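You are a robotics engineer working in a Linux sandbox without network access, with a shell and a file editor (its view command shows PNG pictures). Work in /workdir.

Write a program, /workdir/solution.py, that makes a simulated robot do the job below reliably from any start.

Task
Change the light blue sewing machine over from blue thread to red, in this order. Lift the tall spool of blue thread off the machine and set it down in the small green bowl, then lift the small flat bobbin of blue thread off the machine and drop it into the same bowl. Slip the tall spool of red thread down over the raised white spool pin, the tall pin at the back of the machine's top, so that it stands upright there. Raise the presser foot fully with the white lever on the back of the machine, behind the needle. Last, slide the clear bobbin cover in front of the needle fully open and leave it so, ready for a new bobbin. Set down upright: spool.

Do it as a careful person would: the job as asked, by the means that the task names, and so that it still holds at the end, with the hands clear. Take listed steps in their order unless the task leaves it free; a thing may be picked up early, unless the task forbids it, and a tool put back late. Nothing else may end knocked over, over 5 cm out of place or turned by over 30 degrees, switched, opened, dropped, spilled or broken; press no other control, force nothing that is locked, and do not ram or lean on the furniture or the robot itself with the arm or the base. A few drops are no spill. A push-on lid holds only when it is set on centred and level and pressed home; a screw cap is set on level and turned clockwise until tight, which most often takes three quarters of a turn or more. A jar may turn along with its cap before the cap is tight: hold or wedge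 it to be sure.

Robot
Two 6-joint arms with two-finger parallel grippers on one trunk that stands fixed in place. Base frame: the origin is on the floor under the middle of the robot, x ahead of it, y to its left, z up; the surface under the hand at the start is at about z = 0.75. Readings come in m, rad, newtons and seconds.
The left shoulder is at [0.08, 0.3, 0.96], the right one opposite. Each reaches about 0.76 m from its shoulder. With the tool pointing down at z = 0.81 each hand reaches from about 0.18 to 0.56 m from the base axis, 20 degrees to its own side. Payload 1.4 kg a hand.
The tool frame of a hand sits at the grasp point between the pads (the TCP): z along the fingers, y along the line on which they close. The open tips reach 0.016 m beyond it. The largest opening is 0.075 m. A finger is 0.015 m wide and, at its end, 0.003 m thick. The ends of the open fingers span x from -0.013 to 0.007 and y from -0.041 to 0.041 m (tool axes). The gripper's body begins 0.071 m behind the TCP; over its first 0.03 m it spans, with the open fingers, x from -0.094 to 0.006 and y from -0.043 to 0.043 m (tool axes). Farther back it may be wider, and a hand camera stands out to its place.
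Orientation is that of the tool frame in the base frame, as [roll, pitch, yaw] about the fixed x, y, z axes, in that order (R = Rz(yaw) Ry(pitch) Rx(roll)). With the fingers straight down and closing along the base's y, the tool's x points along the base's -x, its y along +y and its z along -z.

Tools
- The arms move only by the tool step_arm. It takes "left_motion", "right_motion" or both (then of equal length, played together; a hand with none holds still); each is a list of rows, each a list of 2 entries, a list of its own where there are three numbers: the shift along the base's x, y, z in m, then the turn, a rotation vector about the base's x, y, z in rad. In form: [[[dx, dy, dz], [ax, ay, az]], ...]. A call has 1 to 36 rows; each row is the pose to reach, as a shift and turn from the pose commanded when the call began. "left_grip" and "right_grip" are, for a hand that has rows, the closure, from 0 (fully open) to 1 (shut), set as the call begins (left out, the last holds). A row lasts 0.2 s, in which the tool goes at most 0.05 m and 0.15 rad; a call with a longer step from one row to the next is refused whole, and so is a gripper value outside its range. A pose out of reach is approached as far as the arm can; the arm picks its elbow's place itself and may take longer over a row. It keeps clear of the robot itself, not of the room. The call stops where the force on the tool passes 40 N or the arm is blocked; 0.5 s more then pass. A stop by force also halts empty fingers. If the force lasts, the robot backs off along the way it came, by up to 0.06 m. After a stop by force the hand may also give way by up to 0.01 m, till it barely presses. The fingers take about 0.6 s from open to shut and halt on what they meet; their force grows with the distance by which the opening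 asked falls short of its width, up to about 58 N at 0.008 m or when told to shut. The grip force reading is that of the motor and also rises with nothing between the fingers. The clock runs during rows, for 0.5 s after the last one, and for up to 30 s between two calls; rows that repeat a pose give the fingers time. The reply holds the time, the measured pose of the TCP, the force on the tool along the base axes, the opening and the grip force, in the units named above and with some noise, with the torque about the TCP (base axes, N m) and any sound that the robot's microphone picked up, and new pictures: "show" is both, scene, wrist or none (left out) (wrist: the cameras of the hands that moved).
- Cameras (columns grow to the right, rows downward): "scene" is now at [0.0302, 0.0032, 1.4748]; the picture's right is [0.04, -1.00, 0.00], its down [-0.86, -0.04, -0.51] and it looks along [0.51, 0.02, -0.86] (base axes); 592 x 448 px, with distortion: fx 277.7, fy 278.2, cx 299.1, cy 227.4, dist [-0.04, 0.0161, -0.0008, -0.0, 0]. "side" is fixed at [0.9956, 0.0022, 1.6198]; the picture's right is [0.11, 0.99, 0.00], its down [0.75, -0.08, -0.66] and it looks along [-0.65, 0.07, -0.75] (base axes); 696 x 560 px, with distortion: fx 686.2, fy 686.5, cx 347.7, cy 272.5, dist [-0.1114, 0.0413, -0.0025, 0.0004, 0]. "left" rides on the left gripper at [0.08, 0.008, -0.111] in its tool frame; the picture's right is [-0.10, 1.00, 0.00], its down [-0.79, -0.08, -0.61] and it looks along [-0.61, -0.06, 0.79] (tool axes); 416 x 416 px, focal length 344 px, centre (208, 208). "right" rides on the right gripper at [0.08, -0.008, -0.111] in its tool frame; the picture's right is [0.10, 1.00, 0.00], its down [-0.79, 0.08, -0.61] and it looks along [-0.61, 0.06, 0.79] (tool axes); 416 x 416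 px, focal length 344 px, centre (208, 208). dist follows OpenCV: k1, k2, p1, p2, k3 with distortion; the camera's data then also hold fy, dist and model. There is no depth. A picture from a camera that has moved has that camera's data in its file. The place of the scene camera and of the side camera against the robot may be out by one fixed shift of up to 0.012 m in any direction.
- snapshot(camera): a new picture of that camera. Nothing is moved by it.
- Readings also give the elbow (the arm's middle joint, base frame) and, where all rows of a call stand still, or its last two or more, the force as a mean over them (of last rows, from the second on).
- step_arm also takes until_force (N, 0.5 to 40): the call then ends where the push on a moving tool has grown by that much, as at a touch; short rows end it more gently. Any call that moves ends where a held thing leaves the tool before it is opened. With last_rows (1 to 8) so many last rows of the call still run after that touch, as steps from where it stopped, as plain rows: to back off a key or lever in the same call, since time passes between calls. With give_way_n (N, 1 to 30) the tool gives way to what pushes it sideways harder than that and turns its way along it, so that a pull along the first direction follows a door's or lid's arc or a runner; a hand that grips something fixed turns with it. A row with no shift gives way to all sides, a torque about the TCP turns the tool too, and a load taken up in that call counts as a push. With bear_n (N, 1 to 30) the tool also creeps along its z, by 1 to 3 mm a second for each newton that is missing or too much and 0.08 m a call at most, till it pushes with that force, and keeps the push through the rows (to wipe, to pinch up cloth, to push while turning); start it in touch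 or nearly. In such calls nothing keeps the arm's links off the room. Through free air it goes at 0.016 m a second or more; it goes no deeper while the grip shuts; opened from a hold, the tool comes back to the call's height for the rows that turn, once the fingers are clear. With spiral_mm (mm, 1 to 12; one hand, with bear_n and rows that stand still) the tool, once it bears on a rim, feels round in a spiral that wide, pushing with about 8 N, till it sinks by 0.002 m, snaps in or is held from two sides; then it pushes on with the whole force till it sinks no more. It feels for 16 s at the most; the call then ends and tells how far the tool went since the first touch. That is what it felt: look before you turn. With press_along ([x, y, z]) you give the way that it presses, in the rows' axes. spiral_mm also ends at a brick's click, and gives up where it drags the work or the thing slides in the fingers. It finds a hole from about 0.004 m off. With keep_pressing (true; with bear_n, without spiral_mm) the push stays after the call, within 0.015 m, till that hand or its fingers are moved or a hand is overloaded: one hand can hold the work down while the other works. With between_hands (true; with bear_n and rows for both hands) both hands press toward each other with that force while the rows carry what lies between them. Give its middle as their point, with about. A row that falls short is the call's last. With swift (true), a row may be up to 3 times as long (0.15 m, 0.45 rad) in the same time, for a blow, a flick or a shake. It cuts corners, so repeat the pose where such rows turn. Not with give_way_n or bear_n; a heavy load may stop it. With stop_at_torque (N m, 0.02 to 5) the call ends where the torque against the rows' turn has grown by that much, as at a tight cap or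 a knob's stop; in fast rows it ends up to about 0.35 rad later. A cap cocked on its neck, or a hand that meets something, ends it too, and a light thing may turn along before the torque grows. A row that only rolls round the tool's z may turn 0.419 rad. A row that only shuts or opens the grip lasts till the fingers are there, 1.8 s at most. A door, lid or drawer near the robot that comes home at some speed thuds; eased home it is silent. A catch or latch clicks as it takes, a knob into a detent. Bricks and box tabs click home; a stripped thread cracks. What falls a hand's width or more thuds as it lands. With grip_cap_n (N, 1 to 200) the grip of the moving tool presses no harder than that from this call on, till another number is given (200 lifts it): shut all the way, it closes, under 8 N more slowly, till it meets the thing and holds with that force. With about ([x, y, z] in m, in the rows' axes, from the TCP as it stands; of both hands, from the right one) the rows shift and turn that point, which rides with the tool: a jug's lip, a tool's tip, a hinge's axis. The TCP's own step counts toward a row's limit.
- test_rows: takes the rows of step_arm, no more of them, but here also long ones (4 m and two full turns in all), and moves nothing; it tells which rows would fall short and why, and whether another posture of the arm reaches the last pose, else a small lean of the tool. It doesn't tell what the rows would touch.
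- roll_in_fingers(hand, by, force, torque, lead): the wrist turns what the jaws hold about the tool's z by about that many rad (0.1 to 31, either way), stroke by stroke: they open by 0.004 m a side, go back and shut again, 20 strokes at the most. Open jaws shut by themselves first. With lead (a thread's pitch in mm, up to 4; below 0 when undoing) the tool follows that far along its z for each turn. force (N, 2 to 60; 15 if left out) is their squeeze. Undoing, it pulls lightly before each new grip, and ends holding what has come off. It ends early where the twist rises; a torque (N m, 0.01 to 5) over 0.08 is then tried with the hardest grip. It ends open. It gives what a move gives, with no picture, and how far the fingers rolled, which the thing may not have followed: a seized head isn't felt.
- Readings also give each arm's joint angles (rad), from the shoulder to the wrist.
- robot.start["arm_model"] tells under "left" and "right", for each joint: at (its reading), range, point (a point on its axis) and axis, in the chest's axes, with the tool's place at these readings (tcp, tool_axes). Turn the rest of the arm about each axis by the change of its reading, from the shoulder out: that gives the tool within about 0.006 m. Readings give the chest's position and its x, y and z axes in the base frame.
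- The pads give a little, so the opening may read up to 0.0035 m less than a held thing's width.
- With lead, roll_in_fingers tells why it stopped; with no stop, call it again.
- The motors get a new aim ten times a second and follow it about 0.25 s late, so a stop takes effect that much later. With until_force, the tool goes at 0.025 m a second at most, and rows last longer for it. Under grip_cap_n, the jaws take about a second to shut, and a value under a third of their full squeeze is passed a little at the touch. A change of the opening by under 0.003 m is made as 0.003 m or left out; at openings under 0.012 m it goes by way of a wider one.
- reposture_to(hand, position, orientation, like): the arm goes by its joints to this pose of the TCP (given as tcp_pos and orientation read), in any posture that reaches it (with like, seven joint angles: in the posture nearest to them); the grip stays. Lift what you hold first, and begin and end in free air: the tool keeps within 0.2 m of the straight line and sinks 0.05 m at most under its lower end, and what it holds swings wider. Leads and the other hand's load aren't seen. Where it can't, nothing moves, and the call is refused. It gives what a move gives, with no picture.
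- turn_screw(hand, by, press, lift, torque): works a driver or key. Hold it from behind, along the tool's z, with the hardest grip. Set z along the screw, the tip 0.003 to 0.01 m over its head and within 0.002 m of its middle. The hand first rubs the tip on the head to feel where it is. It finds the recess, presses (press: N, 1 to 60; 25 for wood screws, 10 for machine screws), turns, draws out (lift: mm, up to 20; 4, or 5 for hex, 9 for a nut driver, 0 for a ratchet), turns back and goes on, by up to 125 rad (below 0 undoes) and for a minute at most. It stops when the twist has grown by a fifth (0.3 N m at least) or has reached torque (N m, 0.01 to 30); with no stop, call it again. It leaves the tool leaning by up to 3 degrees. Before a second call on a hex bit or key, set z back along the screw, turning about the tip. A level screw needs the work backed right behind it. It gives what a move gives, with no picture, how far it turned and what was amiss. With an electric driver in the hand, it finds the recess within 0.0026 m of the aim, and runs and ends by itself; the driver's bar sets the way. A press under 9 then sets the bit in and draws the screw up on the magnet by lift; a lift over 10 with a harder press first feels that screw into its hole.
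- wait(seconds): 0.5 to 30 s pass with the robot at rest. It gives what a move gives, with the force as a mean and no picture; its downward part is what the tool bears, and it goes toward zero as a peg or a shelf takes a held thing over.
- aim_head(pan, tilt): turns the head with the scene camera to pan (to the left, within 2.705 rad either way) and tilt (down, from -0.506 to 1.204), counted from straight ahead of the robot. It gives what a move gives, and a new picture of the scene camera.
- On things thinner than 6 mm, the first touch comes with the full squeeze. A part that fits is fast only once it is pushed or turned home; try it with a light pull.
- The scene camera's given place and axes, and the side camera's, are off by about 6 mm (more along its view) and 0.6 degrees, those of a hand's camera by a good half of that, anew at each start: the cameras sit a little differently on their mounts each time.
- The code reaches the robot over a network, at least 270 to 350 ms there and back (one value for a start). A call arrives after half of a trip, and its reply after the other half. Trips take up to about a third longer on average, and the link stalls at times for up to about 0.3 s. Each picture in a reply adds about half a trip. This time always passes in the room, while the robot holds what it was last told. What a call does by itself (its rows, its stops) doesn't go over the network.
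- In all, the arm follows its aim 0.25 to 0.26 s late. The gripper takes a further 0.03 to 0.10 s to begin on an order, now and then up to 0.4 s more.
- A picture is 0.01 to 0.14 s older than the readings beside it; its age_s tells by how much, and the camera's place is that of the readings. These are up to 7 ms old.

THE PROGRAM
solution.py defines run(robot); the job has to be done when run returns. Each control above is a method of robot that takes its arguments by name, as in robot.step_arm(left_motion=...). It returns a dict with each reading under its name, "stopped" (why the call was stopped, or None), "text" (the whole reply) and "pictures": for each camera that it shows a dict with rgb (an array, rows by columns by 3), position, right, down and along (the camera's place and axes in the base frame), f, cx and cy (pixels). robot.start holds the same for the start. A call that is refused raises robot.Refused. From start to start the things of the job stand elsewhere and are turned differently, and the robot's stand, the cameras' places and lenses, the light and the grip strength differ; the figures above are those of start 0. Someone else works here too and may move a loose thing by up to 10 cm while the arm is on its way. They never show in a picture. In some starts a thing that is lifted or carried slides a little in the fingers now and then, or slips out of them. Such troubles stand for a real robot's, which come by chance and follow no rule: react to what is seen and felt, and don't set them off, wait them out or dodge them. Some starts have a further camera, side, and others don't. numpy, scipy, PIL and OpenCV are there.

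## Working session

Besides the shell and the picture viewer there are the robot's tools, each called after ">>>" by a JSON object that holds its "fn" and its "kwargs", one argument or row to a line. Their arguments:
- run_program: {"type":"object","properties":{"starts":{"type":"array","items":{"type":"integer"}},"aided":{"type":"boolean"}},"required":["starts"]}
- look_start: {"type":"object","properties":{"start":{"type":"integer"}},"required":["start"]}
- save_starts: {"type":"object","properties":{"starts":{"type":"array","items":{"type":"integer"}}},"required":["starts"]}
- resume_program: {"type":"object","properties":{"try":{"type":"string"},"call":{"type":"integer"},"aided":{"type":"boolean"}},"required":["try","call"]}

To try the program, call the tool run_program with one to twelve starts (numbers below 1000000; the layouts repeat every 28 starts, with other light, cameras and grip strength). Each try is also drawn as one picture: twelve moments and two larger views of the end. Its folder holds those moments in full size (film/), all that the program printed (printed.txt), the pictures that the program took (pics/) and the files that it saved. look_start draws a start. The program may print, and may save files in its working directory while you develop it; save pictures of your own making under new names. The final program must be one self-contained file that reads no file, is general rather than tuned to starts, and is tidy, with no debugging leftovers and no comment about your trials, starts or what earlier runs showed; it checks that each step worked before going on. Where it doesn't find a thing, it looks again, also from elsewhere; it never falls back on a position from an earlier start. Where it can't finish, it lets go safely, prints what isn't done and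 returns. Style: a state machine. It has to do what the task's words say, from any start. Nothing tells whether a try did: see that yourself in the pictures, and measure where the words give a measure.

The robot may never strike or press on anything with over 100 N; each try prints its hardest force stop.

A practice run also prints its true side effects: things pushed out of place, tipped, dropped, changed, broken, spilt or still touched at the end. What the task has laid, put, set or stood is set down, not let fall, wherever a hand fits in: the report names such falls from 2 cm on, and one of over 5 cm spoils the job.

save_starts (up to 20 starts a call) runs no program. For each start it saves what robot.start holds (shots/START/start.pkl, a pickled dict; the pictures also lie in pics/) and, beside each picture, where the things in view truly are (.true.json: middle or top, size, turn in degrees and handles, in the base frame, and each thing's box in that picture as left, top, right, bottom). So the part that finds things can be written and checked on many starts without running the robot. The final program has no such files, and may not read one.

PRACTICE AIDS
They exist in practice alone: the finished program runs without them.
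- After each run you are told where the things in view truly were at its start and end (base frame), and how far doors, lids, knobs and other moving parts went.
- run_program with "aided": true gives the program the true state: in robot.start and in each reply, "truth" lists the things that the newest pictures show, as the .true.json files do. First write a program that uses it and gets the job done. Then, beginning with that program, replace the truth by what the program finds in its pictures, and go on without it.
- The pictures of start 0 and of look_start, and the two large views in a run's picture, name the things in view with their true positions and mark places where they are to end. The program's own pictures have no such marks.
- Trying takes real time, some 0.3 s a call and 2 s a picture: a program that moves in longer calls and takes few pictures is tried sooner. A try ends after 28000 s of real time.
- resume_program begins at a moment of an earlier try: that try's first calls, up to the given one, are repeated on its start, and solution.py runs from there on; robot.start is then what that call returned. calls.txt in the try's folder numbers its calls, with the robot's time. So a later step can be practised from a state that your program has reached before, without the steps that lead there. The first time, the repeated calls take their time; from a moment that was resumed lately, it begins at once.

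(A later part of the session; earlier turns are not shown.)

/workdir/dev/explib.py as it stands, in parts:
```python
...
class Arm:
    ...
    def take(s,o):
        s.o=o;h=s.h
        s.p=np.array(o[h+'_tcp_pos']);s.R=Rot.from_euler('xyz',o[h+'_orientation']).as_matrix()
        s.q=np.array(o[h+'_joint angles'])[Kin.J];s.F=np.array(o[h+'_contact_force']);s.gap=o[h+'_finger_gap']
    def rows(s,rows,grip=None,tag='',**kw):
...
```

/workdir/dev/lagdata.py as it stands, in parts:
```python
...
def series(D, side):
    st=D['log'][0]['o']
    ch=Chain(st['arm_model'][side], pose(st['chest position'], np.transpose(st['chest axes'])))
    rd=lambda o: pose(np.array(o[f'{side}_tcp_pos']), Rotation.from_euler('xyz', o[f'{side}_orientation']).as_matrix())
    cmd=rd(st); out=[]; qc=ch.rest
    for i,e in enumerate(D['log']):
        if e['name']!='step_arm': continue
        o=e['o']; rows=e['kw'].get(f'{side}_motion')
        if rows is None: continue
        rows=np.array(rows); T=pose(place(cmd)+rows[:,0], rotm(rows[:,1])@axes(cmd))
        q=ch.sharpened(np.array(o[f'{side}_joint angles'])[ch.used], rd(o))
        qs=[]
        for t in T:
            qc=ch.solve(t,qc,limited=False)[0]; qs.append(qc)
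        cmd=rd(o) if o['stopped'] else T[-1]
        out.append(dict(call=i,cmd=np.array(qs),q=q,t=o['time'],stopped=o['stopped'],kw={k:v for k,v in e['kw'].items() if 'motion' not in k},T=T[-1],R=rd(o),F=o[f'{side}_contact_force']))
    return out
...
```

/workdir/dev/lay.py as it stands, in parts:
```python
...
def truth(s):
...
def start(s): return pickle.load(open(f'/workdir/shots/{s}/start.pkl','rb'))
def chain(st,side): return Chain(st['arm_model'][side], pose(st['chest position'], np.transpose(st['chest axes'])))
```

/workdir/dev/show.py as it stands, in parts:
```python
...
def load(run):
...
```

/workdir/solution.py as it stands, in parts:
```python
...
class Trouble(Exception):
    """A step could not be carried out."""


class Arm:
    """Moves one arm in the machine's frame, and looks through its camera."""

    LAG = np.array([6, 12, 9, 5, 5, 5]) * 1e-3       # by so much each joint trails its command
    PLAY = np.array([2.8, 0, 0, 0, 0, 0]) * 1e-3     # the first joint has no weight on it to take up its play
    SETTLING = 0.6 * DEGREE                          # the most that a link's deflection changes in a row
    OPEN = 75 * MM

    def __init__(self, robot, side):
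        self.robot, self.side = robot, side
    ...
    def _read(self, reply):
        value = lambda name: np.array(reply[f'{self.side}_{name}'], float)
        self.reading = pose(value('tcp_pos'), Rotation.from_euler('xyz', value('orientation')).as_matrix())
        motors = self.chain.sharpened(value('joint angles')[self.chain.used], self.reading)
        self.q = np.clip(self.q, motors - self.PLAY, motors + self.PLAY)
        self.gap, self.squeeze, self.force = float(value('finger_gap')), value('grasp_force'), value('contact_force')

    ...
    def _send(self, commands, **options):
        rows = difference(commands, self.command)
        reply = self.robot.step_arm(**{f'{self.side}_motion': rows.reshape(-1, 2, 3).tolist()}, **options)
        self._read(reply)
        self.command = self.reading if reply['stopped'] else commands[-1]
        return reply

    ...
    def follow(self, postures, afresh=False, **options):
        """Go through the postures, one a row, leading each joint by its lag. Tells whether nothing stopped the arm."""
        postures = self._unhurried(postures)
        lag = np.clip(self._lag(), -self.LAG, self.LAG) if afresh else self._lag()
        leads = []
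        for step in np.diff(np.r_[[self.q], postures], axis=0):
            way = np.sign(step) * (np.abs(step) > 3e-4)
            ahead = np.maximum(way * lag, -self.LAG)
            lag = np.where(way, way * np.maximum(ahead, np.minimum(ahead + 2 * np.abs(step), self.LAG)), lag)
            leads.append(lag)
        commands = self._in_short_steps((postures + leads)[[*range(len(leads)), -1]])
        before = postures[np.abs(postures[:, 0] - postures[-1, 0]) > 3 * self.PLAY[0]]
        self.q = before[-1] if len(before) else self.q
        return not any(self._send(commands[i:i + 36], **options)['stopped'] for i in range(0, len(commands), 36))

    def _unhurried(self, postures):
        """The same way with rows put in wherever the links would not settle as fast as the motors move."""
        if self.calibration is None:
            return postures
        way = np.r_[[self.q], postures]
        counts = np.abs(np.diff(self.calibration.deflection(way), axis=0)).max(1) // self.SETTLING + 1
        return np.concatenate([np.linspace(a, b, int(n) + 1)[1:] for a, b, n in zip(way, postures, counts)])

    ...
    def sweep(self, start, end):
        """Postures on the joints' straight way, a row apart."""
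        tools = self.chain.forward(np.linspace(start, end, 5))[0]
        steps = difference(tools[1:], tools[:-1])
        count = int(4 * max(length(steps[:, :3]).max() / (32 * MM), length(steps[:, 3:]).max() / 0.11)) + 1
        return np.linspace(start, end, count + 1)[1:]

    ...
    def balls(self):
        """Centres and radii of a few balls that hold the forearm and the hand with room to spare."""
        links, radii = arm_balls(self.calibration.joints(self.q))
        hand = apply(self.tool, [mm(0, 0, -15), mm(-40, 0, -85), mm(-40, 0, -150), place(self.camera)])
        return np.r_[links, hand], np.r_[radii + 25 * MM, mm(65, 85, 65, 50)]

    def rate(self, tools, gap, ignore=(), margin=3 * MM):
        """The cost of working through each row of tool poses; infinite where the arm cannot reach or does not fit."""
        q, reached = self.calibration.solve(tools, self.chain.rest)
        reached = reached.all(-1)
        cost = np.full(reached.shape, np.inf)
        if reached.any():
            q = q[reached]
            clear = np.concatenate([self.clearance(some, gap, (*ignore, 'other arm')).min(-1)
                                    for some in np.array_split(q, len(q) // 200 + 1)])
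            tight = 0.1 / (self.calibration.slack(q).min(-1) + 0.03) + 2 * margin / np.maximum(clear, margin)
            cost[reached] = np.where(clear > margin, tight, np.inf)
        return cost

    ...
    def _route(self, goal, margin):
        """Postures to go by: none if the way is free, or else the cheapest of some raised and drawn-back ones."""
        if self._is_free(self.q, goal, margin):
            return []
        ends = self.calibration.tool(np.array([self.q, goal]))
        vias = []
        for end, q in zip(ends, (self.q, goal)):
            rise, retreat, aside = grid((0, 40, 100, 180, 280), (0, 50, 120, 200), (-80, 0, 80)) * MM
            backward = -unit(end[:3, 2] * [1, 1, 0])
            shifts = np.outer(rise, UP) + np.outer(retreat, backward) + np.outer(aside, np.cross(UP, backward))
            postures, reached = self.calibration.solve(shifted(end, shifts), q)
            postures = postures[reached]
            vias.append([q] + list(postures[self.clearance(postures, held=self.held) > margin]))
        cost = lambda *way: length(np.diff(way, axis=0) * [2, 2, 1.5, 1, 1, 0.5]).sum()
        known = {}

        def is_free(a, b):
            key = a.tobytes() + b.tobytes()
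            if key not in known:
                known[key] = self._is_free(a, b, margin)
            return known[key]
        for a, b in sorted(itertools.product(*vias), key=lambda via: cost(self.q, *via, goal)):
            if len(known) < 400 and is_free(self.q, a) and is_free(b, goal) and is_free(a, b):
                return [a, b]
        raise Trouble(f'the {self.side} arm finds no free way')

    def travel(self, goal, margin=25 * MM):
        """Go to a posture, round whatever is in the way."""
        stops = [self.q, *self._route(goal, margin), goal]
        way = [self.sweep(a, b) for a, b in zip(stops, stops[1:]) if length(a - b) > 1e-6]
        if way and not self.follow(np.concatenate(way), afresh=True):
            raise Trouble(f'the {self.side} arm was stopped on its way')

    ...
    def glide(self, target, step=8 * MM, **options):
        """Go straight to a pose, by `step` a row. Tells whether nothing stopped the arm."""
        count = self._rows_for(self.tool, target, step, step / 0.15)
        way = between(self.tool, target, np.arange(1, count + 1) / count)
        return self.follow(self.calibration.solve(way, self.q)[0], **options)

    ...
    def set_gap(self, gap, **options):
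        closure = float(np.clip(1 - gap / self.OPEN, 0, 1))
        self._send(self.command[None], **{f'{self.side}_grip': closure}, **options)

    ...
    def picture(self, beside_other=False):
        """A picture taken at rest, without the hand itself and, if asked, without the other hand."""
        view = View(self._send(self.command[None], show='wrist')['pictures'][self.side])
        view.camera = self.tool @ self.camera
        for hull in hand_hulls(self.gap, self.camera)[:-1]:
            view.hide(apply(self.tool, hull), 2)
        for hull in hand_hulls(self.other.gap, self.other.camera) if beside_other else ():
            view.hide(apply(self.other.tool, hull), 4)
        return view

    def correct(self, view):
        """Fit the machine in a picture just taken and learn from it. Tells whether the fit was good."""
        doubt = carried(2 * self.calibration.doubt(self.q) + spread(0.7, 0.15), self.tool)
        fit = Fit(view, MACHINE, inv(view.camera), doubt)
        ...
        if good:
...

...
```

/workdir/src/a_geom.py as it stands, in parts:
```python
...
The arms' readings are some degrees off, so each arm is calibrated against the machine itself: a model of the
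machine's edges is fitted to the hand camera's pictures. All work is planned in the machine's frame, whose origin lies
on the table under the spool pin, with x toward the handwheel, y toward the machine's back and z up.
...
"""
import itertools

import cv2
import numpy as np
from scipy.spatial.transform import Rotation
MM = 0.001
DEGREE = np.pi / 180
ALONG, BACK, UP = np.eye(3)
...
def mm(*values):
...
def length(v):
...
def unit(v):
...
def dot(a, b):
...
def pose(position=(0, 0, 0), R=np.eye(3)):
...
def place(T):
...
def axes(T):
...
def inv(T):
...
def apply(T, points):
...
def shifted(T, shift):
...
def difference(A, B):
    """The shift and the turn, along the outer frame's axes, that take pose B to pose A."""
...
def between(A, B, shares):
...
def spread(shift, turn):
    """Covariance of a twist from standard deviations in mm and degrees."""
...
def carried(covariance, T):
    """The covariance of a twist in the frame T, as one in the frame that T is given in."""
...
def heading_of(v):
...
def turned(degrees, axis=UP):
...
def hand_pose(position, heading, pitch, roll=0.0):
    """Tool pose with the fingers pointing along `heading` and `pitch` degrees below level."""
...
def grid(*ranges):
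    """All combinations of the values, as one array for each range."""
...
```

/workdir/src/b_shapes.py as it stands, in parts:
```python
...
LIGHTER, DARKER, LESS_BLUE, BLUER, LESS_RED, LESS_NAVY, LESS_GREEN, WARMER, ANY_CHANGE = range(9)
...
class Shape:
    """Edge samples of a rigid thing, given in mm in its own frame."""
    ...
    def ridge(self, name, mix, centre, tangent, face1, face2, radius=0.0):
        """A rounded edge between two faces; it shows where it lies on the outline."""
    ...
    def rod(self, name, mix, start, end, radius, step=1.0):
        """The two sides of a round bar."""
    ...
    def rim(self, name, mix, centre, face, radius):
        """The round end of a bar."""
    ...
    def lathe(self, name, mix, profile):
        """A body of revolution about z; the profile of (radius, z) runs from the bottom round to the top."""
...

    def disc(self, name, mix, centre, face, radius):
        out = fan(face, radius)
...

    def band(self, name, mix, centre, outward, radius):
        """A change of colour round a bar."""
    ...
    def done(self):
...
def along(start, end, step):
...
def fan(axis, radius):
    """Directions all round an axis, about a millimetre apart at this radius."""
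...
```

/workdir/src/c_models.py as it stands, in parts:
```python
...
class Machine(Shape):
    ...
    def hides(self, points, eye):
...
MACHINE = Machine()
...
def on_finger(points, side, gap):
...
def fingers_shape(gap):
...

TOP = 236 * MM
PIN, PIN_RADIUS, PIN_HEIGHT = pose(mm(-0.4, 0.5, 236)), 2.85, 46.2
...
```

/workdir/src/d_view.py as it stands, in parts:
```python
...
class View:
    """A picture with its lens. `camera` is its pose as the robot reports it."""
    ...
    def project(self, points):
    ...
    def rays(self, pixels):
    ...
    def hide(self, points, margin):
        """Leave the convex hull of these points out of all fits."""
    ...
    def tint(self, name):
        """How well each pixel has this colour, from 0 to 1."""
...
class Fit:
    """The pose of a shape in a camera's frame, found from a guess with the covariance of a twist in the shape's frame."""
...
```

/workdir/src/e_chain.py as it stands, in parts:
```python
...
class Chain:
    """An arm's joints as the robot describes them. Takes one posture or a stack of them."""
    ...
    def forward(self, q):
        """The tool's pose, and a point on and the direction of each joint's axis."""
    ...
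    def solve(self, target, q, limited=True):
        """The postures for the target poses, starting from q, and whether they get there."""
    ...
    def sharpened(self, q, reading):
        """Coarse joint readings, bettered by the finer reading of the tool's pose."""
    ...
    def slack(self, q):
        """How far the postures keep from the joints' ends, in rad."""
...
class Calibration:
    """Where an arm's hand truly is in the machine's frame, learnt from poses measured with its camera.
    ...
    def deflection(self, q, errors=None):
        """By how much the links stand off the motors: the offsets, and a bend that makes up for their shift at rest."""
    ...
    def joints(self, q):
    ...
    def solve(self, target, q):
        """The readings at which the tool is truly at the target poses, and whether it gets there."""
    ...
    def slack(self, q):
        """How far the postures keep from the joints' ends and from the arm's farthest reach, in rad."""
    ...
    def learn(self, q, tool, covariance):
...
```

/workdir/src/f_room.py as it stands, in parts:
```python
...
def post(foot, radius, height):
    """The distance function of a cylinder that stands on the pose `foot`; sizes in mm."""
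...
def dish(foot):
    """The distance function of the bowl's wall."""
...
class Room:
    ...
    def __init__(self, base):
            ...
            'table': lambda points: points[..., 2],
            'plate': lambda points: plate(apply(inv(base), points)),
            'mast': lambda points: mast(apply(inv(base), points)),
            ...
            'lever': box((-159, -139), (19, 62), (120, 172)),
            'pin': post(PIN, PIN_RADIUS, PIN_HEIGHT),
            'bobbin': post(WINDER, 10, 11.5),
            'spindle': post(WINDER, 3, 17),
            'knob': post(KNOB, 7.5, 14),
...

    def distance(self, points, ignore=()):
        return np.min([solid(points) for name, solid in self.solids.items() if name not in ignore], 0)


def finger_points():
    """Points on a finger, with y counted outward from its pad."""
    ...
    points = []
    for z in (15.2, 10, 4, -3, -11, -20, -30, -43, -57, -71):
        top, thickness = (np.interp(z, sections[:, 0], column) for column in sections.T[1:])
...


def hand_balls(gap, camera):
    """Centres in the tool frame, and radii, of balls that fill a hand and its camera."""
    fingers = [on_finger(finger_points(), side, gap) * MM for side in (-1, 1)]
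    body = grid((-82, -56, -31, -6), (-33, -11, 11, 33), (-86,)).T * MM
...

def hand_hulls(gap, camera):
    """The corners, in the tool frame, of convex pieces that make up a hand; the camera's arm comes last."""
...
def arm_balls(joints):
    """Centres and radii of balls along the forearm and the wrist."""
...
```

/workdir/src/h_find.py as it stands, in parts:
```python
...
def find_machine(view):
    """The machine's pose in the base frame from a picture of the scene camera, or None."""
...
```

View /tmp/m.png

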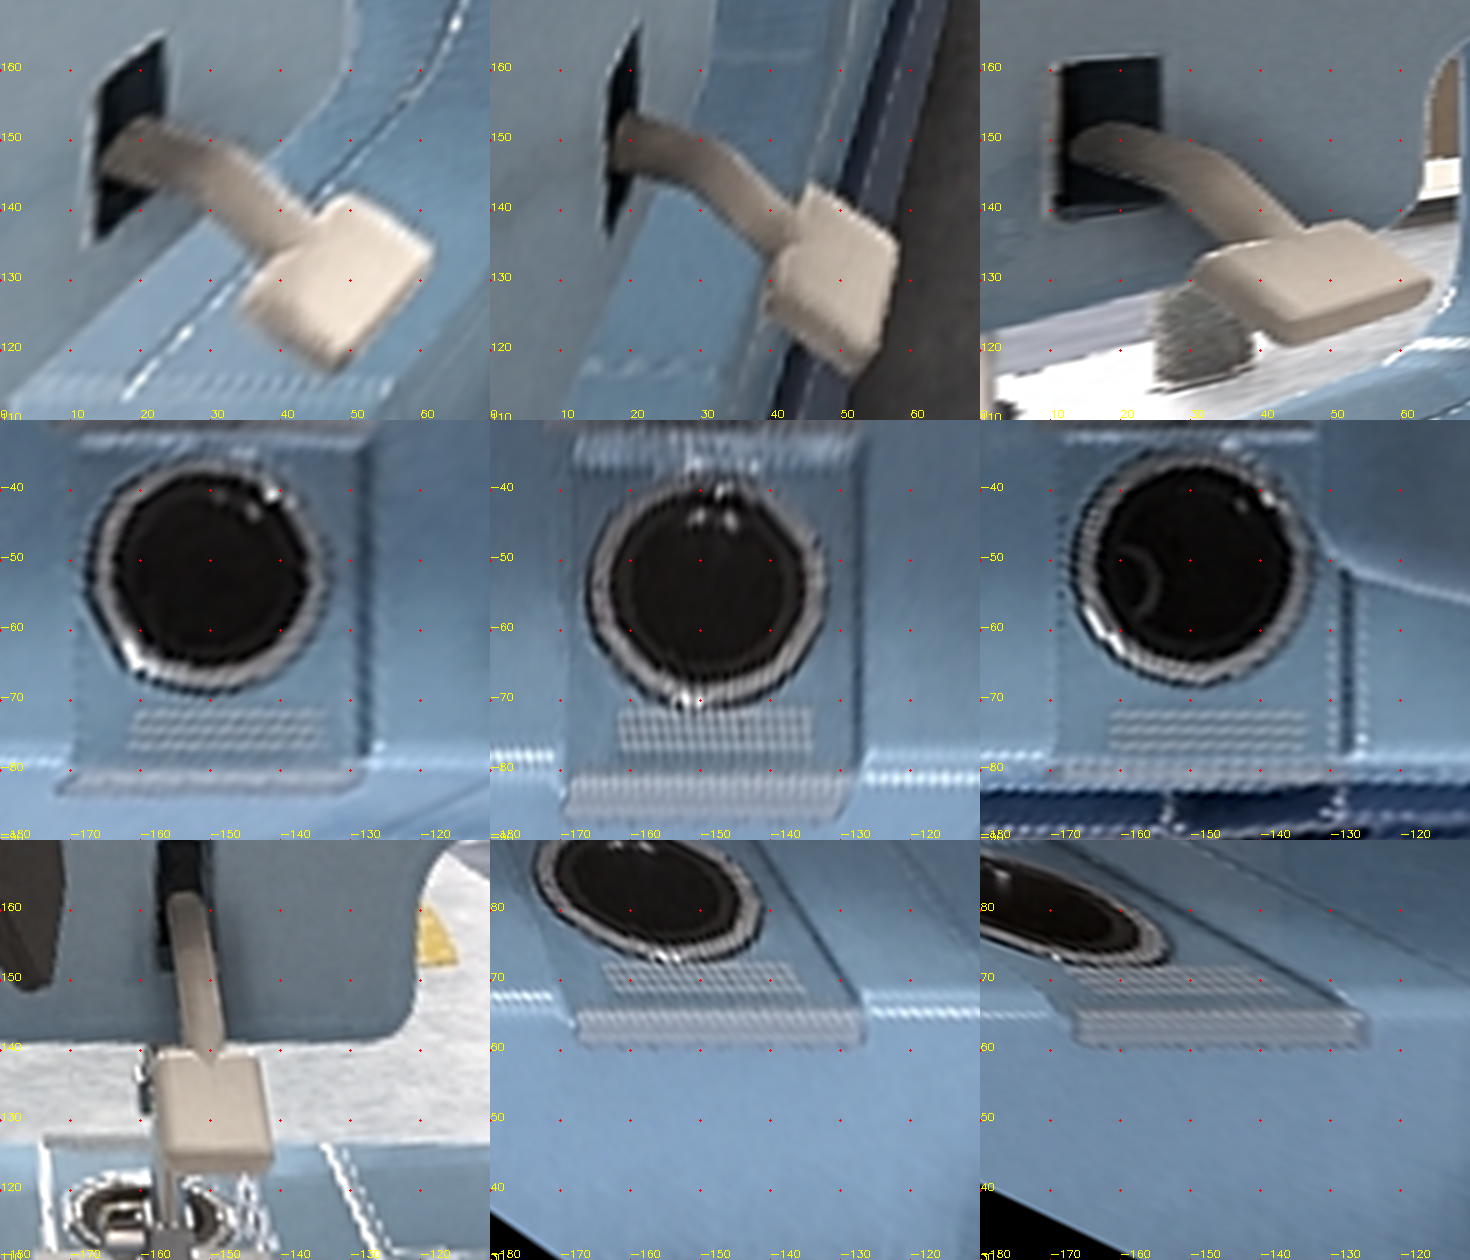

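```bash
cd /workdir
python - <<'E'
import re
s=open('src/a_geom.py').read()
s=s.replace("import itertools\n","import itertools\nfrom collections import Counter, namedtuple\nfrom enum import Enum\n")
open('src/a_geom.py','w').write(s)

s=open('src/b_shapes.py').read()
s=s.replace('''    def disc(self,''','''    def block(self, name, mix, frame, halves, rounding):
        """A box with rounded edges about the pose `frame`."""
        ways = axes(frame).T
        spans = ways * (np.array(halves) - rounding)[:, None]
        for i, a, b in itertools.product(range(3), (-1, 1), (-1, 1)):
            middle = place(frame) / MM + a * spans[i - 1] + b * spans[i - 2]
            self.ridge(name, mix, along(middle - spans[i], middle + spans[i], 0.8), ways[i],
                       a * ways[i - 1], b * ways[i - 2], rounding)

    def disc(self,''')
open('src/b_shapes.py','w').write(s)

s=open('src/c_models.py').read()
i=s.index("TOP = 236")
s=s[:i]+'''TOP, BED = 236 * MM, 66.5 * MM
PIN, PIN_TIP = pose(mm(-0.4, 0.5, 236)), mm(-0.4, 0.5, 282.2)
WINDER = pose(mm(19.2, -23.1, 240))
KNOB = pose(mm(41, -19.7, 236))
LEVER_PIVOT, LEVER_SWING = pose(mm(-149, 16, 150)), 55
COVER_FRONT, COVER_TRAVEL = mm(-149, -80, 66.5), 34 * MM
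BOWL_FLOOR = 6 * MM
BOWL_WALL = np.array([(0, 4), (24, 4), (40, 11), (52, 26), (58, 44)], float)
BOWL_OUTSIDE = np.array([(28, 4), (40, 9), (49, 17), (55, 27), (58.5, 38), (59.3, 44.5), (58, 46), (55, 46)])


def pin_shape():
    shape = Shape()
    shape.rod('shaft', ANY_CHANGE, 4 * UP, 35 * UP, 2.4)
    shape.rod('cap', ANY_CHANGE, 38 * UP, 44 * UP, 2.85)
    shape.rim('cap', ANY_CHANGE, 46.2 * UP, UP, 1.5)
    return shape.done()


def lever_shape():
    shape = Shape()
    shape.rod('stem', ANY_CHANGE, (0, 15, -5.5), (0, 23, -12.5), 3.0)
    shape.block('paddle', ANY_CHANGE, pose(mm(0, 31.8, -19.7)) @ turned(-37, ALONG), (8, 7.8, 2.3), 1.0)
    return shape.done()


BARE_PIN, LEVER = pin_shape(), lever_shape()


class Thing:
    """A loose, round thing. Its frame lies in the middle of its foot. `profile` outlines its coloured part in mm."""

    def __init__(self, name, colour, shape, profile, radius, height):
        self.name, self.colour, self.shape = name, colour, shape.done()
        self.radius, self.height, self.middle = radius * MM, height * MM, height * MM / 2 * UP
        self.skin = np.concatenate([r * fan(UP, 5) + z * UP for r, z in profile]) * MM
        self.rests = [pose()]

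    def patch(self, eye):
        """Points that span the coloured part as it shows from `eye`."""
        return self.skin

    def solid(self, foot):
        return post(foot, self.radius / MM, self.height / MM)


class Bowl(Thing):
    def __init__(self):
        shape = Shape()
        shape.lathe('wall', LESS_GREEN, BOWL_OUTSIDE)
        super().__init__('bowl', 'green', shape, BOWL_OUTSIDE, 60, 46)

    def solid(self, foot):
        return dish(foot)


class Reel(Thing):
    """Thread wound between two flanges. It stands on one of them or lies on its side."""

    def __init__(self, name, colour, wound, low, high, radius, height):
        shape, mix = Shape(), {'blue': LESS_NAVY, 'red': LESS_RED}[colour]
        shape.rod('side', mix, (low + 1) * UP, (high - 1) * UP, wound)
        shape.band('flange', mix, high * UP, UP, wound)
        shape.band('flange', mix, low * UP, -UP, wound)
        super().__init__(name, colour, shape, [(wound, low), (wound, high)], radius, height)
        self.rests += list(pose(self.radius * UP) @ turned(np.arange(0, 180, 15)) @ turned(90, BACK) @ pose(-self.middle))

    def patch(self, eye):
        return self.skin[dot(unit(self.skin * [1, 1, 0]), unit(eye - self.skin)) > -0.1]


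BOWL = Bowl()
BOBBIN = Reel('blue bobbin', 'blue', 8.85, 1.5, 9.9, 10, 11.5)
BLUE_SPOOL, RED_SPOOL = (Reel(f'{colour} spool', colour, 11.8, 3.1, 41.1, 13, 44) for colour in ('blue', 'red'))


'''
open('src/c_models.py','w').write(s)

s=open('src/f_room.py').read()
s=s.replace("            'plate':","            'clutter': lambda points: points[..., 2] - 40 * MM,\n            'plate':")
s=s.replace("post(PIN, PIN_RADIUS, PIN_HEIGHT)","post(PIN, 2.85, 46.2)").replace("            'bobbin': post(WINDER, 10, 11.5),\n","")
s=s.replace('''    def distance(self, points, ignore=()):
        return np.min([solid(points) for name, solid in self.solids.items() if name not in ignore], 0)
''','''    def clearances(self, centres, radii, ignore=()):
        """For each solid, its least distance from a set of balls."""
        return np.stack([(solid(centres) - radii).min(-1) for name, solid in self.solids.items() if name not in ignore], -1)
''')
s=s.replace("for z in (15.2, 10, 4, -3, -11, -20, -30, -43, -57, -71):","for z in (15.2, 12, 8, 4, 0, -4, -8, -12, -16, -20, -25, -32, -43, -57, -71):")
s=s.replace("def hand_balls(gap, camera):","def hand_balls(gaps, camera):").replace('''balls that fill a hand and its camera."""
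    fingers = [on_finger(finger_points(), side, gap) * MM for side in (-1, 1)]''','''balls that fill a hand, opened by each of the gaps, and its camera."""
    fingers = [on_finger(finger_points(), side, gap) * MM for side in (-1, 1) for gap in gaps]''')
open('src/f_room.py','w').write(s)
E
cat > src/g_arm.py <<'E'
# ---------------------------------------------------------------- an arm

class Trouble(Exception):
    """A step could not be carried out."""


class Arm:
    """Moves one arm in the machine's frame, and looks through its camera."""

    LAG = np.array([6, 12, 9, 5, 5, 5]) * 1e-3       # by so much each joint trails its command
    PLAY = np.array([2.8, 0, 0, 0, 0, 0]) * 1e-3     # the first joint has no weight on it to take up its play
    SHAKE = np.outer([.75, -.65, .55, -.45, .37, -.28, .15, 0], [10, 35, -28, 25, 18, 18]) * 1e-3
    SETTLING = 0.6 * DEGREE                          # the most that a link's deflection changes in a row
    OPEN, SPAN = 75 * MM, 0.58                       # the widest gap; the wrist's farthest distance from the shoulder

    def __init__(self, robot, side):
        self.robot, self.side = robot, side
        start = robot.start
        self.chain = Chain(start['arm_model'][side], pose(start['chest position'], np.transpose(start['chest axes'])))
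        self.q = self.chain.rest
        self._read(start)
        self.command = self.reading
        self.calibration = self.room = self.other = None
        self.load = self.held = None                 # the thing in the hand, and its pose in the tool frame
        parked = hand_pose((0.28, 0.3 if side == 'left' else -0.3, 1.05), 0, 50)
        self.parked = self.chain.solve(parked, self.chain.rest)[0]
        view = View(start['pictures'][side])
        guess = inv(view.camera) @ self.reading
        fit = Fit(view, fingers_shape(self.gap), guess, carried(spread([2, 2, 4], 0.2), inv(guess)))
        self.camera = inv(fit.pose if fit.share > 0.5 else guess)

    def move_in(self, room, base, other):
        self.room, self.calibration, self.other = room, Calibration(self.chain, base), other

    @property
    def tool(self):
        return self.calibration.tool(self.q)

    @property
    def shoulder(self):
        return self.calibration.joints(self.q)[1]

    def _read(self, reply):
        value = lambda name: np.array(reply[f'{self.side}_{name}'], float)
        self.reading = pose(value('tcp_pos'), Rotation.from_euler('xyz', value('orientation')).as_matrix())
        self.motors = self.chain.sharpened(value('joint angles')[self.chain.used], self.reading)
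        self.q = np.clip(self.q, self.motors - self.PLAY, self.motors + self.PLAY)
        self.gap = float(value('finger_gap'))

    # ------------------------------------------------------------ moving

    def _send(self, commands, **options):
        rows = difference(commands, self.command)
        reply = self.robot.step_arm(**{f'{self.side}_motion': rows.reshape(-1, 2, 3).tolist()}, **options)
        self._read(reply)
        self.command = self.reading if reply['stopped'] else commands[-1]
        if self.load and not self.spans(self.load):
            lost, self.load = self.load, None
            raise Trouble(f'the {lost.name} slipped out of the fingers')
        return reply

    def _play(self, commands):
        """Send the commanded poses in rows that are short enough. Tells whether nothing stopped the arm."""
        rows = [self.command]
        for command in commands:
            count = self._rows_for(rows[-1], command, 45 * MM, 0.14)
            rows += list(between(rows[-1], command, np.arange(1, count + 1) / count))
        return not any(self._send(np.array(rows[i:i + 36]))['stopped'] for i in range(1, len(rows), 36))

    @staticmethod
    def _rows_for(A, B, shift, turn):
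        step = difference(A, B)
        return int(max(length(step[:3]) / shift, length(step[3:]) / turn)) + 1

    def follow(self, postures, afresh=False):
        """Go through the postures, one a row, leading each joint by its lag. Tells whether nothing stopped the arm."""
        postures = self._unhurried(postures)
        lag = self.chain.solve(self.command, self.q, limited=False)[0] - self.q
        lag = np.clip(lag, -self.LAG, self.LAG) if afresh else lag
        leads = []
        for step in np.diff(np.r_[[self.q], postures], axis=0):
            way = np.sign(step) * (np.abs(step) > 3e-4)
            ahead = np.maximum(way * lag, -self.LAG)
            lag = np.where(way, way * np.maximum(ahead, np.minimum(ahead + 2 * np.abs(step), self.LAG)), lag)
            leads.append(lag)
        before = postures[np.abs(postures[:, 0] - postures[-1, 0]) > 3 * self.PLAY[0]]
        self.q = before[-1] if len(before) else self.q
        return self._play(self.chain.forward(postures + leads)[0][[*range(len(leads)), -1]])

    def _unhurried(self, postures):
        """The same way with rows put in wherever the links would not settle as fast as the motors move."""
        if self.calibration is None:
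            return postures
        way = np.r_[[self.q], postures]
        counts = np.abs(np.diff(self.calibration.deflection(way), axis=0)).max(1) // self.SETTLING + 1
        return np.concatenate([np.linspace(a, b, int(n) + 1)[1:] for a, b, n in zip(way, postures, counts)])

    def sweep(self, start, end):
        """Postures on the joints' straight way, a row apart."""
        tools = self.chain.forward(np.linspace(start, end, 5))[0]
        steps = difference(tools[1:], tools[:-1])
        count = int(4 * max(length(steps[:, :3]).max() / (32 * MM), length(steps[:, 3:]).max() / 0.11)) + 1
        return np.linspace(start, end, count + 1)[1:]

    def settle(self, goal):
        """Shake the joints free of their friction, ever more gently, so that they come to rest at a posture nearby."""
        if self._play(self.chain.forward(goal + self.SHAKE)[0]):
            self.q, self.command = self.motors, between(self.command, self.reading, [0.6])[0]

    def travel(self, goal, margin=25 * MM):
        """Go to a posture, round whatever is in the way."""
        for _ in range(3):
            stops = [self.q, *self._route(goal, margin), goal]
            way = [self.sweep(a, b) for a, b in zip(stops, stops[1:]) if length(a - b) > 1e-6]
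            if not way or self.follow(np.concatenate(way), afresh=True):
                return
        raise Trouble(f'the {self.side} arm is stopped on its way')

    def park(self):
        if np.abs(self.q - self.parked).max() > 0.05:
            if self.room:
                self.travel(self.parked)
            else:
                self.follow(self.sweep(self.q, self.parked))

    def go(self, target, margin=20 * MM):
        """Travel to a pose in free air and come to rest there."""
        goal = self.posture_for(target)
        self.travel(goal, margin)
        self.settle(goal)

    def glide(self, target, step=8 * MM, afresh=False):
        """Go straight to a pose, by `step` a row."""
        for _ in range(2):
            count = self._rows_for(self.tool, target, step, step / 0.15)
            way = between(self.tool, target, np.arange(1, count + 1) / count)
            if self.follow(self.calibration.solve(way, self.q)[0], afresh):
                return
        raise Trouble(f'the {self.side} hand is stopped')

    def lower(self, target, within):
        """Come down on a pose from above, until the hand is within that height of it or bears on something."""
        for _ in range(5):
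            if (place(self.tool) - place(target))[2] > within:
                self.glide(target, 3 * MM)
        return (place(self.tool) - place(target))[2]

    def shove(self, shift, step=4 * MM):
        """Shift the command, whether the hand can follow or not: the soft joints turn what it lacks into a push."""
        count = int(length(shift) / step) + 1
        shift = axes(self.calibration.base).T @ shift
        return self._play(shifted(self.command, np.outer(np.r_[np.arange(1, count + 1) / count, 1], shift)))

    def set_gap(self, gap, **options):
        closure = float(np.clip(1 - gap / self.OPEN, 0, 1))
        self._send(self.command[None], **{f'{self.side}_grip': closure}, **options)

    def spans(self, thing):
        """Whether the fingers stand as far apart as the thing is wide."""
        return -5 * MM < self.gap - 2 * thing.radius < 4 * MM

    def let_go(self, gap):
        self.load = None
        self.set_gap(gap)

    # ------------------------------------------------------------ planning

    def posture_for(self, target):
        for start in (self.q, self.chain.rest):
            q, reached = self.calibration.solve(target, start)
            if reached:
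                return q
        raise Trouble(f'the place is out of the {self.side} arm\'s reach')

    def _balls(self, q, gaps):
        centres, radii = hand_balls(gaps, self.camera)
        links, link_radii = arm_balls(self.calibration.joints(q))
        return np.concatenate([apply(self.calibration.tool(q), centres), links], -2), np.r_[radii, link_radii]

    def _bulk(self, q):
        """Centres and radii of a few balls that hold the forearm and the hand with room to spare."""
        links, radii = arm_balls(self.calibration.joints(q))
        hand = apply(self.calibration.tool(q), [mm(0, 0, -15), mm(-40, 0, -85), mm(-40, 0, -150), place(self.camera)])
        return np.concatenate([links, hand], -2), np.r_[radii + 10 * MM, mm(50, 70, 50, 30)]

    def clearances(self, q):
        """At each posture, the least distance of the arm and its load from each solid and from the other arm."""
        centres, radii = self._balls(q, [self.gap])
        if self.load:
            axis = np.outer([0.2, 0.5, 0.8], 2 * self.load.middle)
            centres = np.concatenate([centres, apply(self.calibration.tool(q) @ self.held, axis)], -2)
            radii = np.r_[radii, np.full(3, 1.1 * self.load.radius)]
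        (mine, my_radii), (others, other_radii) = self._bulk(q), self.other._bulk(self.other.q)
        apart = (length(mine[..., None, :] - others) - other_radii - my_radii[:, None]).min((-1, -2))
        return np.concatenate([self.room.clearances(centres, radii), apart[..., None]], -1)

    def rate(self, tools, gaps, ignore=(), margin=3 * MM):
        """The cost of working through each row of tool poses; infinite where the arm cannot reach or does not fit."""
        cost = np.full(tools.shape[:-3], np.inf)
        hopeful = (length(apply(tools, mm(0, 0, -185)) - self.shoulder) < self.SPAN) & (place(tools @ self.camera)[..., 2] > 0)
        left = np.array(hopeful.all(-1))
        if left.any():
            q, reached = self.calibration.solve(tools[left], self.chain.rest)
            left[left], q = reached.all(-1), q[reached.all(-1)]
        if left.any():
            clear = np.concatenate([self.room.clearances(*self._balls(some, gaps), (*ignore, 'clutter')).min((-1, -2))
                                    for some in np.array_split(q, len(q) // 100 + 1)])
            tight = 0.15 / (self.calibration.slack(q).min(-1) + 0.03) + 3 * margin / np.maximum(clear, margin)
            cost[left] = np.where(clear > margin, tight, np.inf)
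        return cost

    def _is_free(self, start, end, margin):
        """Whether the joints' straight way keeps `margin` clear of each solid, or as clear as its ends do."""
        tools = self.chain.forward(np.array([start, end]))[0]
        way = np.linspace(start, end, self._rows_for(*tools, 12 * MM, 0.06) + 2)
        clear = self.clearances(way)
        gone = np.r_[0, np.cumsum(length(np.diff(place(self.chain.forward(way)[0]), axis=0)))][:, None]
        eased = np.minimum(clear[0] + 0.15 * gone, clear[-1] + 0.15 * (gone[-1] - gone))
        return np.all(clear >= np.minimum(margin, eased - 2 * MM))

    def _route(self, goal, margin):
        """Postures to go by: none if the way is free, or else the cheapest of some raised and drawn-back ones."""
        if self._is_free(self.q, goal, margin):
            return []
        vias = []
        for end, q in zip(self.calibration.tool(np.array([self.q, goal])), (self.q, goal)):
            rise, retreat, aside = grid((0, 40, 100, 180, 280), (0, 50, 120, 200), (-80, 0, 80)) * MM
            backward = -unit((end[:3, 2] - 0.3 * end[:3, 0]) * [1, 1, 0])
            shifts = np.outer(rise, UP) + np.outer(retreat, backward) + np.outer(aside, np.cross(UP, backward))
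            postures, reached = self.calibration.solve(shifted(end, shifts), q)
            postures = np.r_[postures[reached], [self.parked]]
            vias.append([q] + list(postures[self.clearances(postures).min(-1) > margin]))
        cost = lambda *way: length(np.diff(way, axis=0) * [2, 2, 1.5, 1, 1, 0.5]).sum()
        known = {}

        def is_free(a, b):
            key = a.tobytes() + b.tobytes()
            if key not in known:
                known[key] = self._is_free(a, b, margin)
            return known[key]
        for a, b in sorted(itertools.product(*vias), key=lambda via: cost(self.q, *via, goal)):
            if len(known) < 500 and is_free(self.q, a) and is_free(b, goal) and is_free(a, b):
                return [a, b]
        raise Trouble(f'the {self.side} arm finds no free way')

    # ------------------------------------------------------------ looking

    def picture(self, beside_other=False):
        """A picture taken at rest, without the hand itself and, if asked, without the other hand."""
        view = View(self._send(self.command[None], show='wrist')['pictures'][self.side])
        view.camera = self.tool @ self.camera
        for hull in hand_hulls(self.gap, self.camera)[:-1]:
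            view.hide(apply(self.tool, hull), 2)
        for hull in hand_hulls(self.other.gap, self.other.camera) if beside_other else ():
            view.hide(apply(self.other.tool, hull), 4)
        return view

    def correct(self, view):
        """Fit the machine in a picture just taken and learn from it. Tells whether the fit was good."""
        doubt = carried(2 * self.calibration.doubt(self.q) + spread(0.7, 0.15), self.tool)
        fit = Fit(view, MACHINE, inv(view.camera), doubt)
        good = fit.count >= 40 and fit.share > 0.55
        if good:
            tool = inv(self.camera @ fit.pose)
            noise = np.linalg.inv(fit.information + np.linalg.inv(spread(50, 10)))
            self.calibration.learn(self.q, tool, carried(noise, inv(tool)))
            view.camera = self.tool @ self.camera
        return good

    def look(self, beside_other=False):
        view = self.picture(beside_other)
        self.correct(view)
        return view

    def face(self, point, heading, elevation, distance, margin=30 * MM, below=10, roll=0):
        """Bring the camera as near as it can come to this view of a point, `below` degrees under the picture's middle."""
        swing, rise, farther = grid(range(-60, 61, 10), range(-21, 31, 7), (-40, 0, 40, 90, 150, 230))
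        sights = hand_pose(point, heading + swing, elevation + rise, roll) @ pose(-np.outer(distance + farther * MM, UP))
        tools = sights @ turned(90) @ turned(-below, ALONG) @ inv(self.camera)
        cost = (swing / 15) ** 2 + (rise / 10) ** 2 + (farther / 50) ** 2
        cost += self.rate(tools[:, None], [self.gap], ('plate', 'mast'), margin)
        if not MACHINE.solid(point):
            cost[MACHINE.hides(np.tile(point, (len(cost), 1)), place(sights))] = np.inf
        for best in np.argsort(cost)[:np.isfinite(cost).sum()]:
            if self.clearances(self.posture_for(tools[best])).min() > 25 * MM:
                return self.go(tools[best], 25 * MM)
        raise Trouble(f'the {self.side} arm finds no place to look from')

    def bearing(self, point):
        return heading_of(point - self.shoulder)

    def calibrate(self):
        """Look at the machine from several sides, from far off at first. Tells whether enough of the views served."""
        middle = mm(-80, -30, 140)
        outward = np.sign(self.bearing(middle) + (20 if self.side == 'right' else -20))
        views = ((5, 28, 420, 0), (35, 18, 340, 12), (-10, 35, 340, -12), (15, 8, 300, 0), (25, 30, 400, 0), (0, 15, 380, 8))
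        for swing, elevation, distance, roll in views:
            count = len(self.calibration.postures)
            if count < 4:
                self.face(middle, self.bearing(middle) + outward * swing, elevation, distance * MM,
                          (90, 55, 45, 40)[count] * MM, 6, roll)
                self.look()
        return len(self.calibration.postures) >= 3


E
python - <<'E'
s=open('/workdir/src/h_find.py').read()
s+='''

def spot(view, thing, floor=0.0):
    """Places where the thing would explain a patch of its colour, as (how well, pose); the best comes first.

    It may rest on the machine's top or, beside the machine, at the height `floor`.
    """
    tinted = cv2.morphologyEx(np.uint8(view.tint(thing.colour) > 0.5), cv2.MORPH_CLOSE, np.ones((3, 3))) & view.clear
    eye, found = place(view.camera), []
    for contour in cv2.findContours(tinted, cv2.RETR_EXTERNAL, cv2.CHAIN_APPROX_SIMPLE)[0]:
        patch = cv2.convexHull(np.float32(contour + grid((-.5, .5), (-.5, .5)).T).reshape(-1, 2))
        area = cv2.contourArea(patch)
        if area < 16:
            continue
        options = []
        for height, rest in itertools.product((floor, TOP), thing.rests):
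            middle, aim = apply(rest, thing.middle), centroid(patch)
            for _ in range(2):
                ray = axes(view.camera) @ view.rays(aim)[0]
                reach = (height + middle[2] - eye[2]) / ray[2]
                foot = shifted(rest, eye + reach * ray - middle)
                points = apply(inv(view.camera) @ foot, thing.patch(apply(inv(foot), eye)))
                if not 0.06 < reach < 1.5 or len(points) < 6:
                    break
                drawn = cv2.convexHull(np.float32(view.project(points)))
                if not 0.3 < cv2.contourArea(drawn) / area < 4:
                    break
                aim = aim + centroid(patch) - centroid(drawn)
            else:
                middle = apply(foot, thing.middle)
                on_machine = MACHINE.solid(np.r_[middle[:2], 30 * MM if height == floor else TOP - 6 * MM]) != MACHINE.AIR
                if on_machine == (height == TOP) and not MACHINE.hides(middle[None], eye)[0]:
                    shared = cv2.intersectConvexConvex(patch, drawn)[0]
                    options.append((shared / (area + cv2.contourArea(drawn) - shared) - 0.05 * is_lying(rest), foot))
        if options:
            found.append(max(options, key=lambda option: option[0]))
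    return sorted(found, key=lambda option: -option[0])


def centroid(polygon):
    moments = cv2.moments(polygon)
    return np.array([moments['m10'], moments['m01']]) / moments['m00']


def is_lying(foot):
    return abs(foot[2, 2]) < 0.8


def recognise(view, thing, foot, doubt):
    """The pose of a thing that rests within about `doubt` mm of `foot`, or None if the picture does not show it there."""
    lean = [6, 6, 0.1] if is_lying(foot) else [1, 1, 0.1]
    shift = axes(foot).T @ spread([doubt, doubt, 1.5], 0)[:3, :3] @ axes(foot)
    covariance = spread(0, lean)
    covariance[:3, :3] = shift
    fit = Fit(view, thing.shape, inv(view.camera) @ foot, carried(covariance, pose(thing.middle)))
    if fit.count < 12 or fit.share < 0.55:
        return None
    seen = view.camera @ fit.pose
    return seen if is_lying(foot) else pose(place(seen))


'''
open('/workdir/src/h_find.py','w').write(s)
E
cd dev; cat > /tmp/t.py <<'E'
from lay import *
import time
np.set_printoptions(linewidth=200,suppress=True,precision=0)
for s in range(40):
    st=start(s);t=truth(s);v=View(st['pictures']['scene']);M=find_machine(v)
    if M is None: print(s,'no machine');continue
    v.camera=inv(M)@v.camera;t0=time.time();out=[]
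    for th,tr in((BOWL,t['bowl']),(RED_SPOOL,t['red'])):
        c=spot(v,th);out.append(' '.join('%.2f%s%s'%(a,'L' if is_lying(f) else '',(apply(f,th.middle)-(tr if tr is not None else 0))*1e3) for a,f in c[:3]))
    print(s,'%.1f'%(time.time()-t0),' | '.join(out))
E
python < /tmp/t.py
```

```text
0 0.2 0.95[-2.  1.  0.] | 0.51[-5. -3.  0.] 0.45[ 312. -478.    0.]
1 0.2 0.94[-2. -3.  0.] 0.26[  672. -1040.     0.] | 0.53L[ 329. -482.   -9.] 0.36[  339. -1114.     0.] 0.34[-5.  2.  0.]
2 0.2 0.93[-4.  2.  0.] 0.44[  647. -1128.     0.] 0.39[  337. -1036.     0.] | 0.52[ 268. -508.    0.] 0.48[-5.  0.  0.] 0.39[  271. -1132.     0.]
3 0.3 0.96[-1.  2.  0.] 0.43[ 323. -946.    0.] 0.42[  636. -1035.    -0.] | 0.56L[ 310. -422.   -9.] 0.25L[  317. -1057.    -9.]
4 no machine
5 0.2 0.95[-3.  1.  0.] 0.40[  653. -1183.     0.] 0.38[  330. -1077.     0.] | 0.48[ 309. -471.    0.] 0.40[-4. -0.  0.]
6 0.2 0.96[ 1. -2.  0.] 0.63[551. 943.   0.] 0.45[-171. 1037.    0.] | 0.48[ 316. -440.    0.] 0.33[ 416. -996.    0.]
7 0.2 0.95[-2.  1.  0.] 0.43[ 611. -965.    0.] | 0.50[-6. -1.  0.] 0.49[ 304. -481.    0.]
8 0.2 0.94[-2.  1.  0.] | 0.52L[ 302. -512.   -9.] 0.36[-3.  3.  0.] 0.31[  302. -1139.     0.]
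9 0.1 0.95[-2. -0.  0.] 0.48[ 284. -931.    0.] 0.44[  608. -1014.     0.] | 0.52L[ 306. -419.   -9.] 0.34[  306. -1055.     0.]
10 0.1 0.95[-1. -0.  0.] 0.57[ 272. -930.    0.] 0.42[ 604. -996.    0.] | 0.52[ 268. -510.    0.] 0.43[-8. -1.  0.]
11 0.2 0.96[-0.  0.  0.] | 0.52[ 261. -507.    0.] 0.41[-8. -2.  0.] 0.30[  361. -1069.     0.]
12 0.2 0.95[-1.  2.  0.] 0.53[ 267. -838.    0.] 0.44[ 599. -930.    0.] | 0.53[ 290. -479.    0.] 0.39[  296. -1104.     0.] 0.36[-5. -2.  0.]
13 0.2 0.95[-2.  2.  0.] 0.54[ 217. -903.    0.] 0.43[ 543. -981.    0.] | 0.55[-2. -1.  0.] 0.50[ 319. -501.    0.] 0.30[  318. -1134.     0.]
14 0.1 0.95[-2.  0.  0.] | 0.49[ 304. -492.    0.] 0.47[-4. -0.  0.]
15 0.1 0.93[-4.  2.  0.] 0.68[  306. -1016.     0.] 0.46[  650. -1107.     0.] | 0.55L[ 320. -498.   -9.] 0.38[  317. -1121.     0.]
16 0.2 0.94[-1.  1.  0.] 0.37[  605. -1124.     0.] 0.36[  291. -1022.     0.] | 0.55[ 274. -501.    0.] 0.40[  282. -1127.     0.] 0.34[-7. -1.  0.]
17 0.1 0.94[-1.  1.  0.] | 0.52L[ 304. -432.   -9.] 0.37[ 404. -987.    0.]
18 0.2 0.95[-1. -0.  0.] 0.44[  620. -1002.     0.] 0.31[ 288. -925.    0.] | 0.56L[ 324. -515.   -9.] 0.43[-6.  3.  0.]
19 0.2 0.97[-1.  3.  0.] 0.61[  289. -1013.     0.] 0.50[  617. -1068.     0.] | 0.55L[ 277. -488.   -9.] 0.36[-3. -3.  0.] 0.33[  271. -1113.     0.]
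20 0.2 0.96[-2.  1.  0.] 0.59[ 332. -878.    0.] 0.44[ 649. -957.    0.] | 0.60L[ 301. -448.   -9.] 0.41L[  309. -1082.    -9.]
21 0.2 0.96[-1.  2.  0.] 0.42[  597. -1095.     0.] | 0.53L[ 311. -468.   -9.] 0.47[-5. -2.  0.] 0.31[  397. -1018.     0.]
22 0.2 0.96[-0.  1.  0.] | 0.51[ 297. -429.    0.] 0.45[-6. -2.  0.]
23 0.2 0.95[-1.  1.  0.] 0.53[  280. -1029.    -0.] 0.39[  610. -1111.     0.] | 0.53L[ 307. -484.   -9.] 0.44[-7. -3.  0.]
24 0.1 0.93[-0.  3.  0.] 0.49[  586. -1155.     0.] 0.35[  297. -1088.     0.] | 0.50[ 317. -450.    0.]
25 0.2 0.94[-1. -1.  0.] 0.43[ 273. -876.    0.] 0.39[ 581. -977.    0.] | 0.57L[ 315. -467.   -9.] 0.42[-6.  1.  0.] 0.39[  316. -1087.     0.]
26 0.2 0.95[-2.  2.  0.] 0.41[  622. -1097.     0.] 0.40[  314. -1011.     0.] | 0.55L[ 319. -471.   -9.] 0.35[-5.  1.  0.] 0.31[  415. -1033.    -0.]
27 0.2 0.95[-3.  1.  0.] | 0.49[ 292. -440.    0.] 0.26[-1.  0.  0.]
28 0.2 0.97[-0. -2.  0.] 0.50[ 577. -922.    0.] | 0.60L[ 318. -474.   -9.] 0.38[  320. -1092.     0.]
29 0.2 0.95[-1.  0.  0.] | 0.53[ 315. -479.    0.] 0.35[  321. -1103.    -0.]
30 0.2 0.93[-4.  1.  0.] 0.44[  655. -1121.     0.] 0.43[  335. -1032.     0.] | 0.56L[ 283. -508.   -9.] 0.37[-5.  2.  0.]
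31 0.2 0.95[-1.  1.  0.] 0.46[ 316. -936.    0.] 0.38[  635. -1027.     0.] | 0.56L[ 307. -419.   -9.] 0.32[  303. -1039.     0.] 0.30[-6.  0.  0.]
32 no machine
33 0.2 0.95[-2.  2.  0.] 0.53[  333. -1062.     0.] 0.45[  635. -1169.     0.] | 0.50[ 297. -470.    0.] 0.41[-4. -1.  0.] 0.30[  301. -1102.     0.]
34 0.2 0.95[-2. -0.  0.] 0.40[ 519. -984.    0.] | 0.52[ 315. -450.    0.] 0.46[-4. -2.  0.] 0.32[  311. -1081.     0.]
35 0.2 0.95[-2.  2.  0.] 0.42[ 605. -954.    0.] 0.34[ 239. -934.    0.] | 0.52[-7. -1.  0.] 0.50[ 299. -479.    0.]
36 0.2 0.96[-3.  1.  0.] 0.57[  310. -1011.     0.] 0.51[  638. -1094.     0.] | 0.52[ 302. -516.    0.] 0.46[-3.  1.  0.] 0.38[  310. -1151.    -0.]
37 0.2 0.91[-3. -2.  0.] | 0.47[ 309. -420.    0.] 0.36[  325. -1065.     0.] 0.26[-4.  3.  0.]
38 0.2 0.94[-1. -1.  0.] 0.56[ 281. -939.    0.] 0.48[ 605. -996.    0.] | 0.52[ 274. -509.    0.] 0.44[-6.  1.  0.] 0.31[  282. -1145.     0.]
39 0.2 0.95[-2.  1.  0.] 0.40[  636. -1012.     0.] 0.38[ 333. -914.    0.] | 0.53[ 254. -508.    0.] 0.43L[  263. -1137.    -9.] 0.40[-8. -2.  0.]
```

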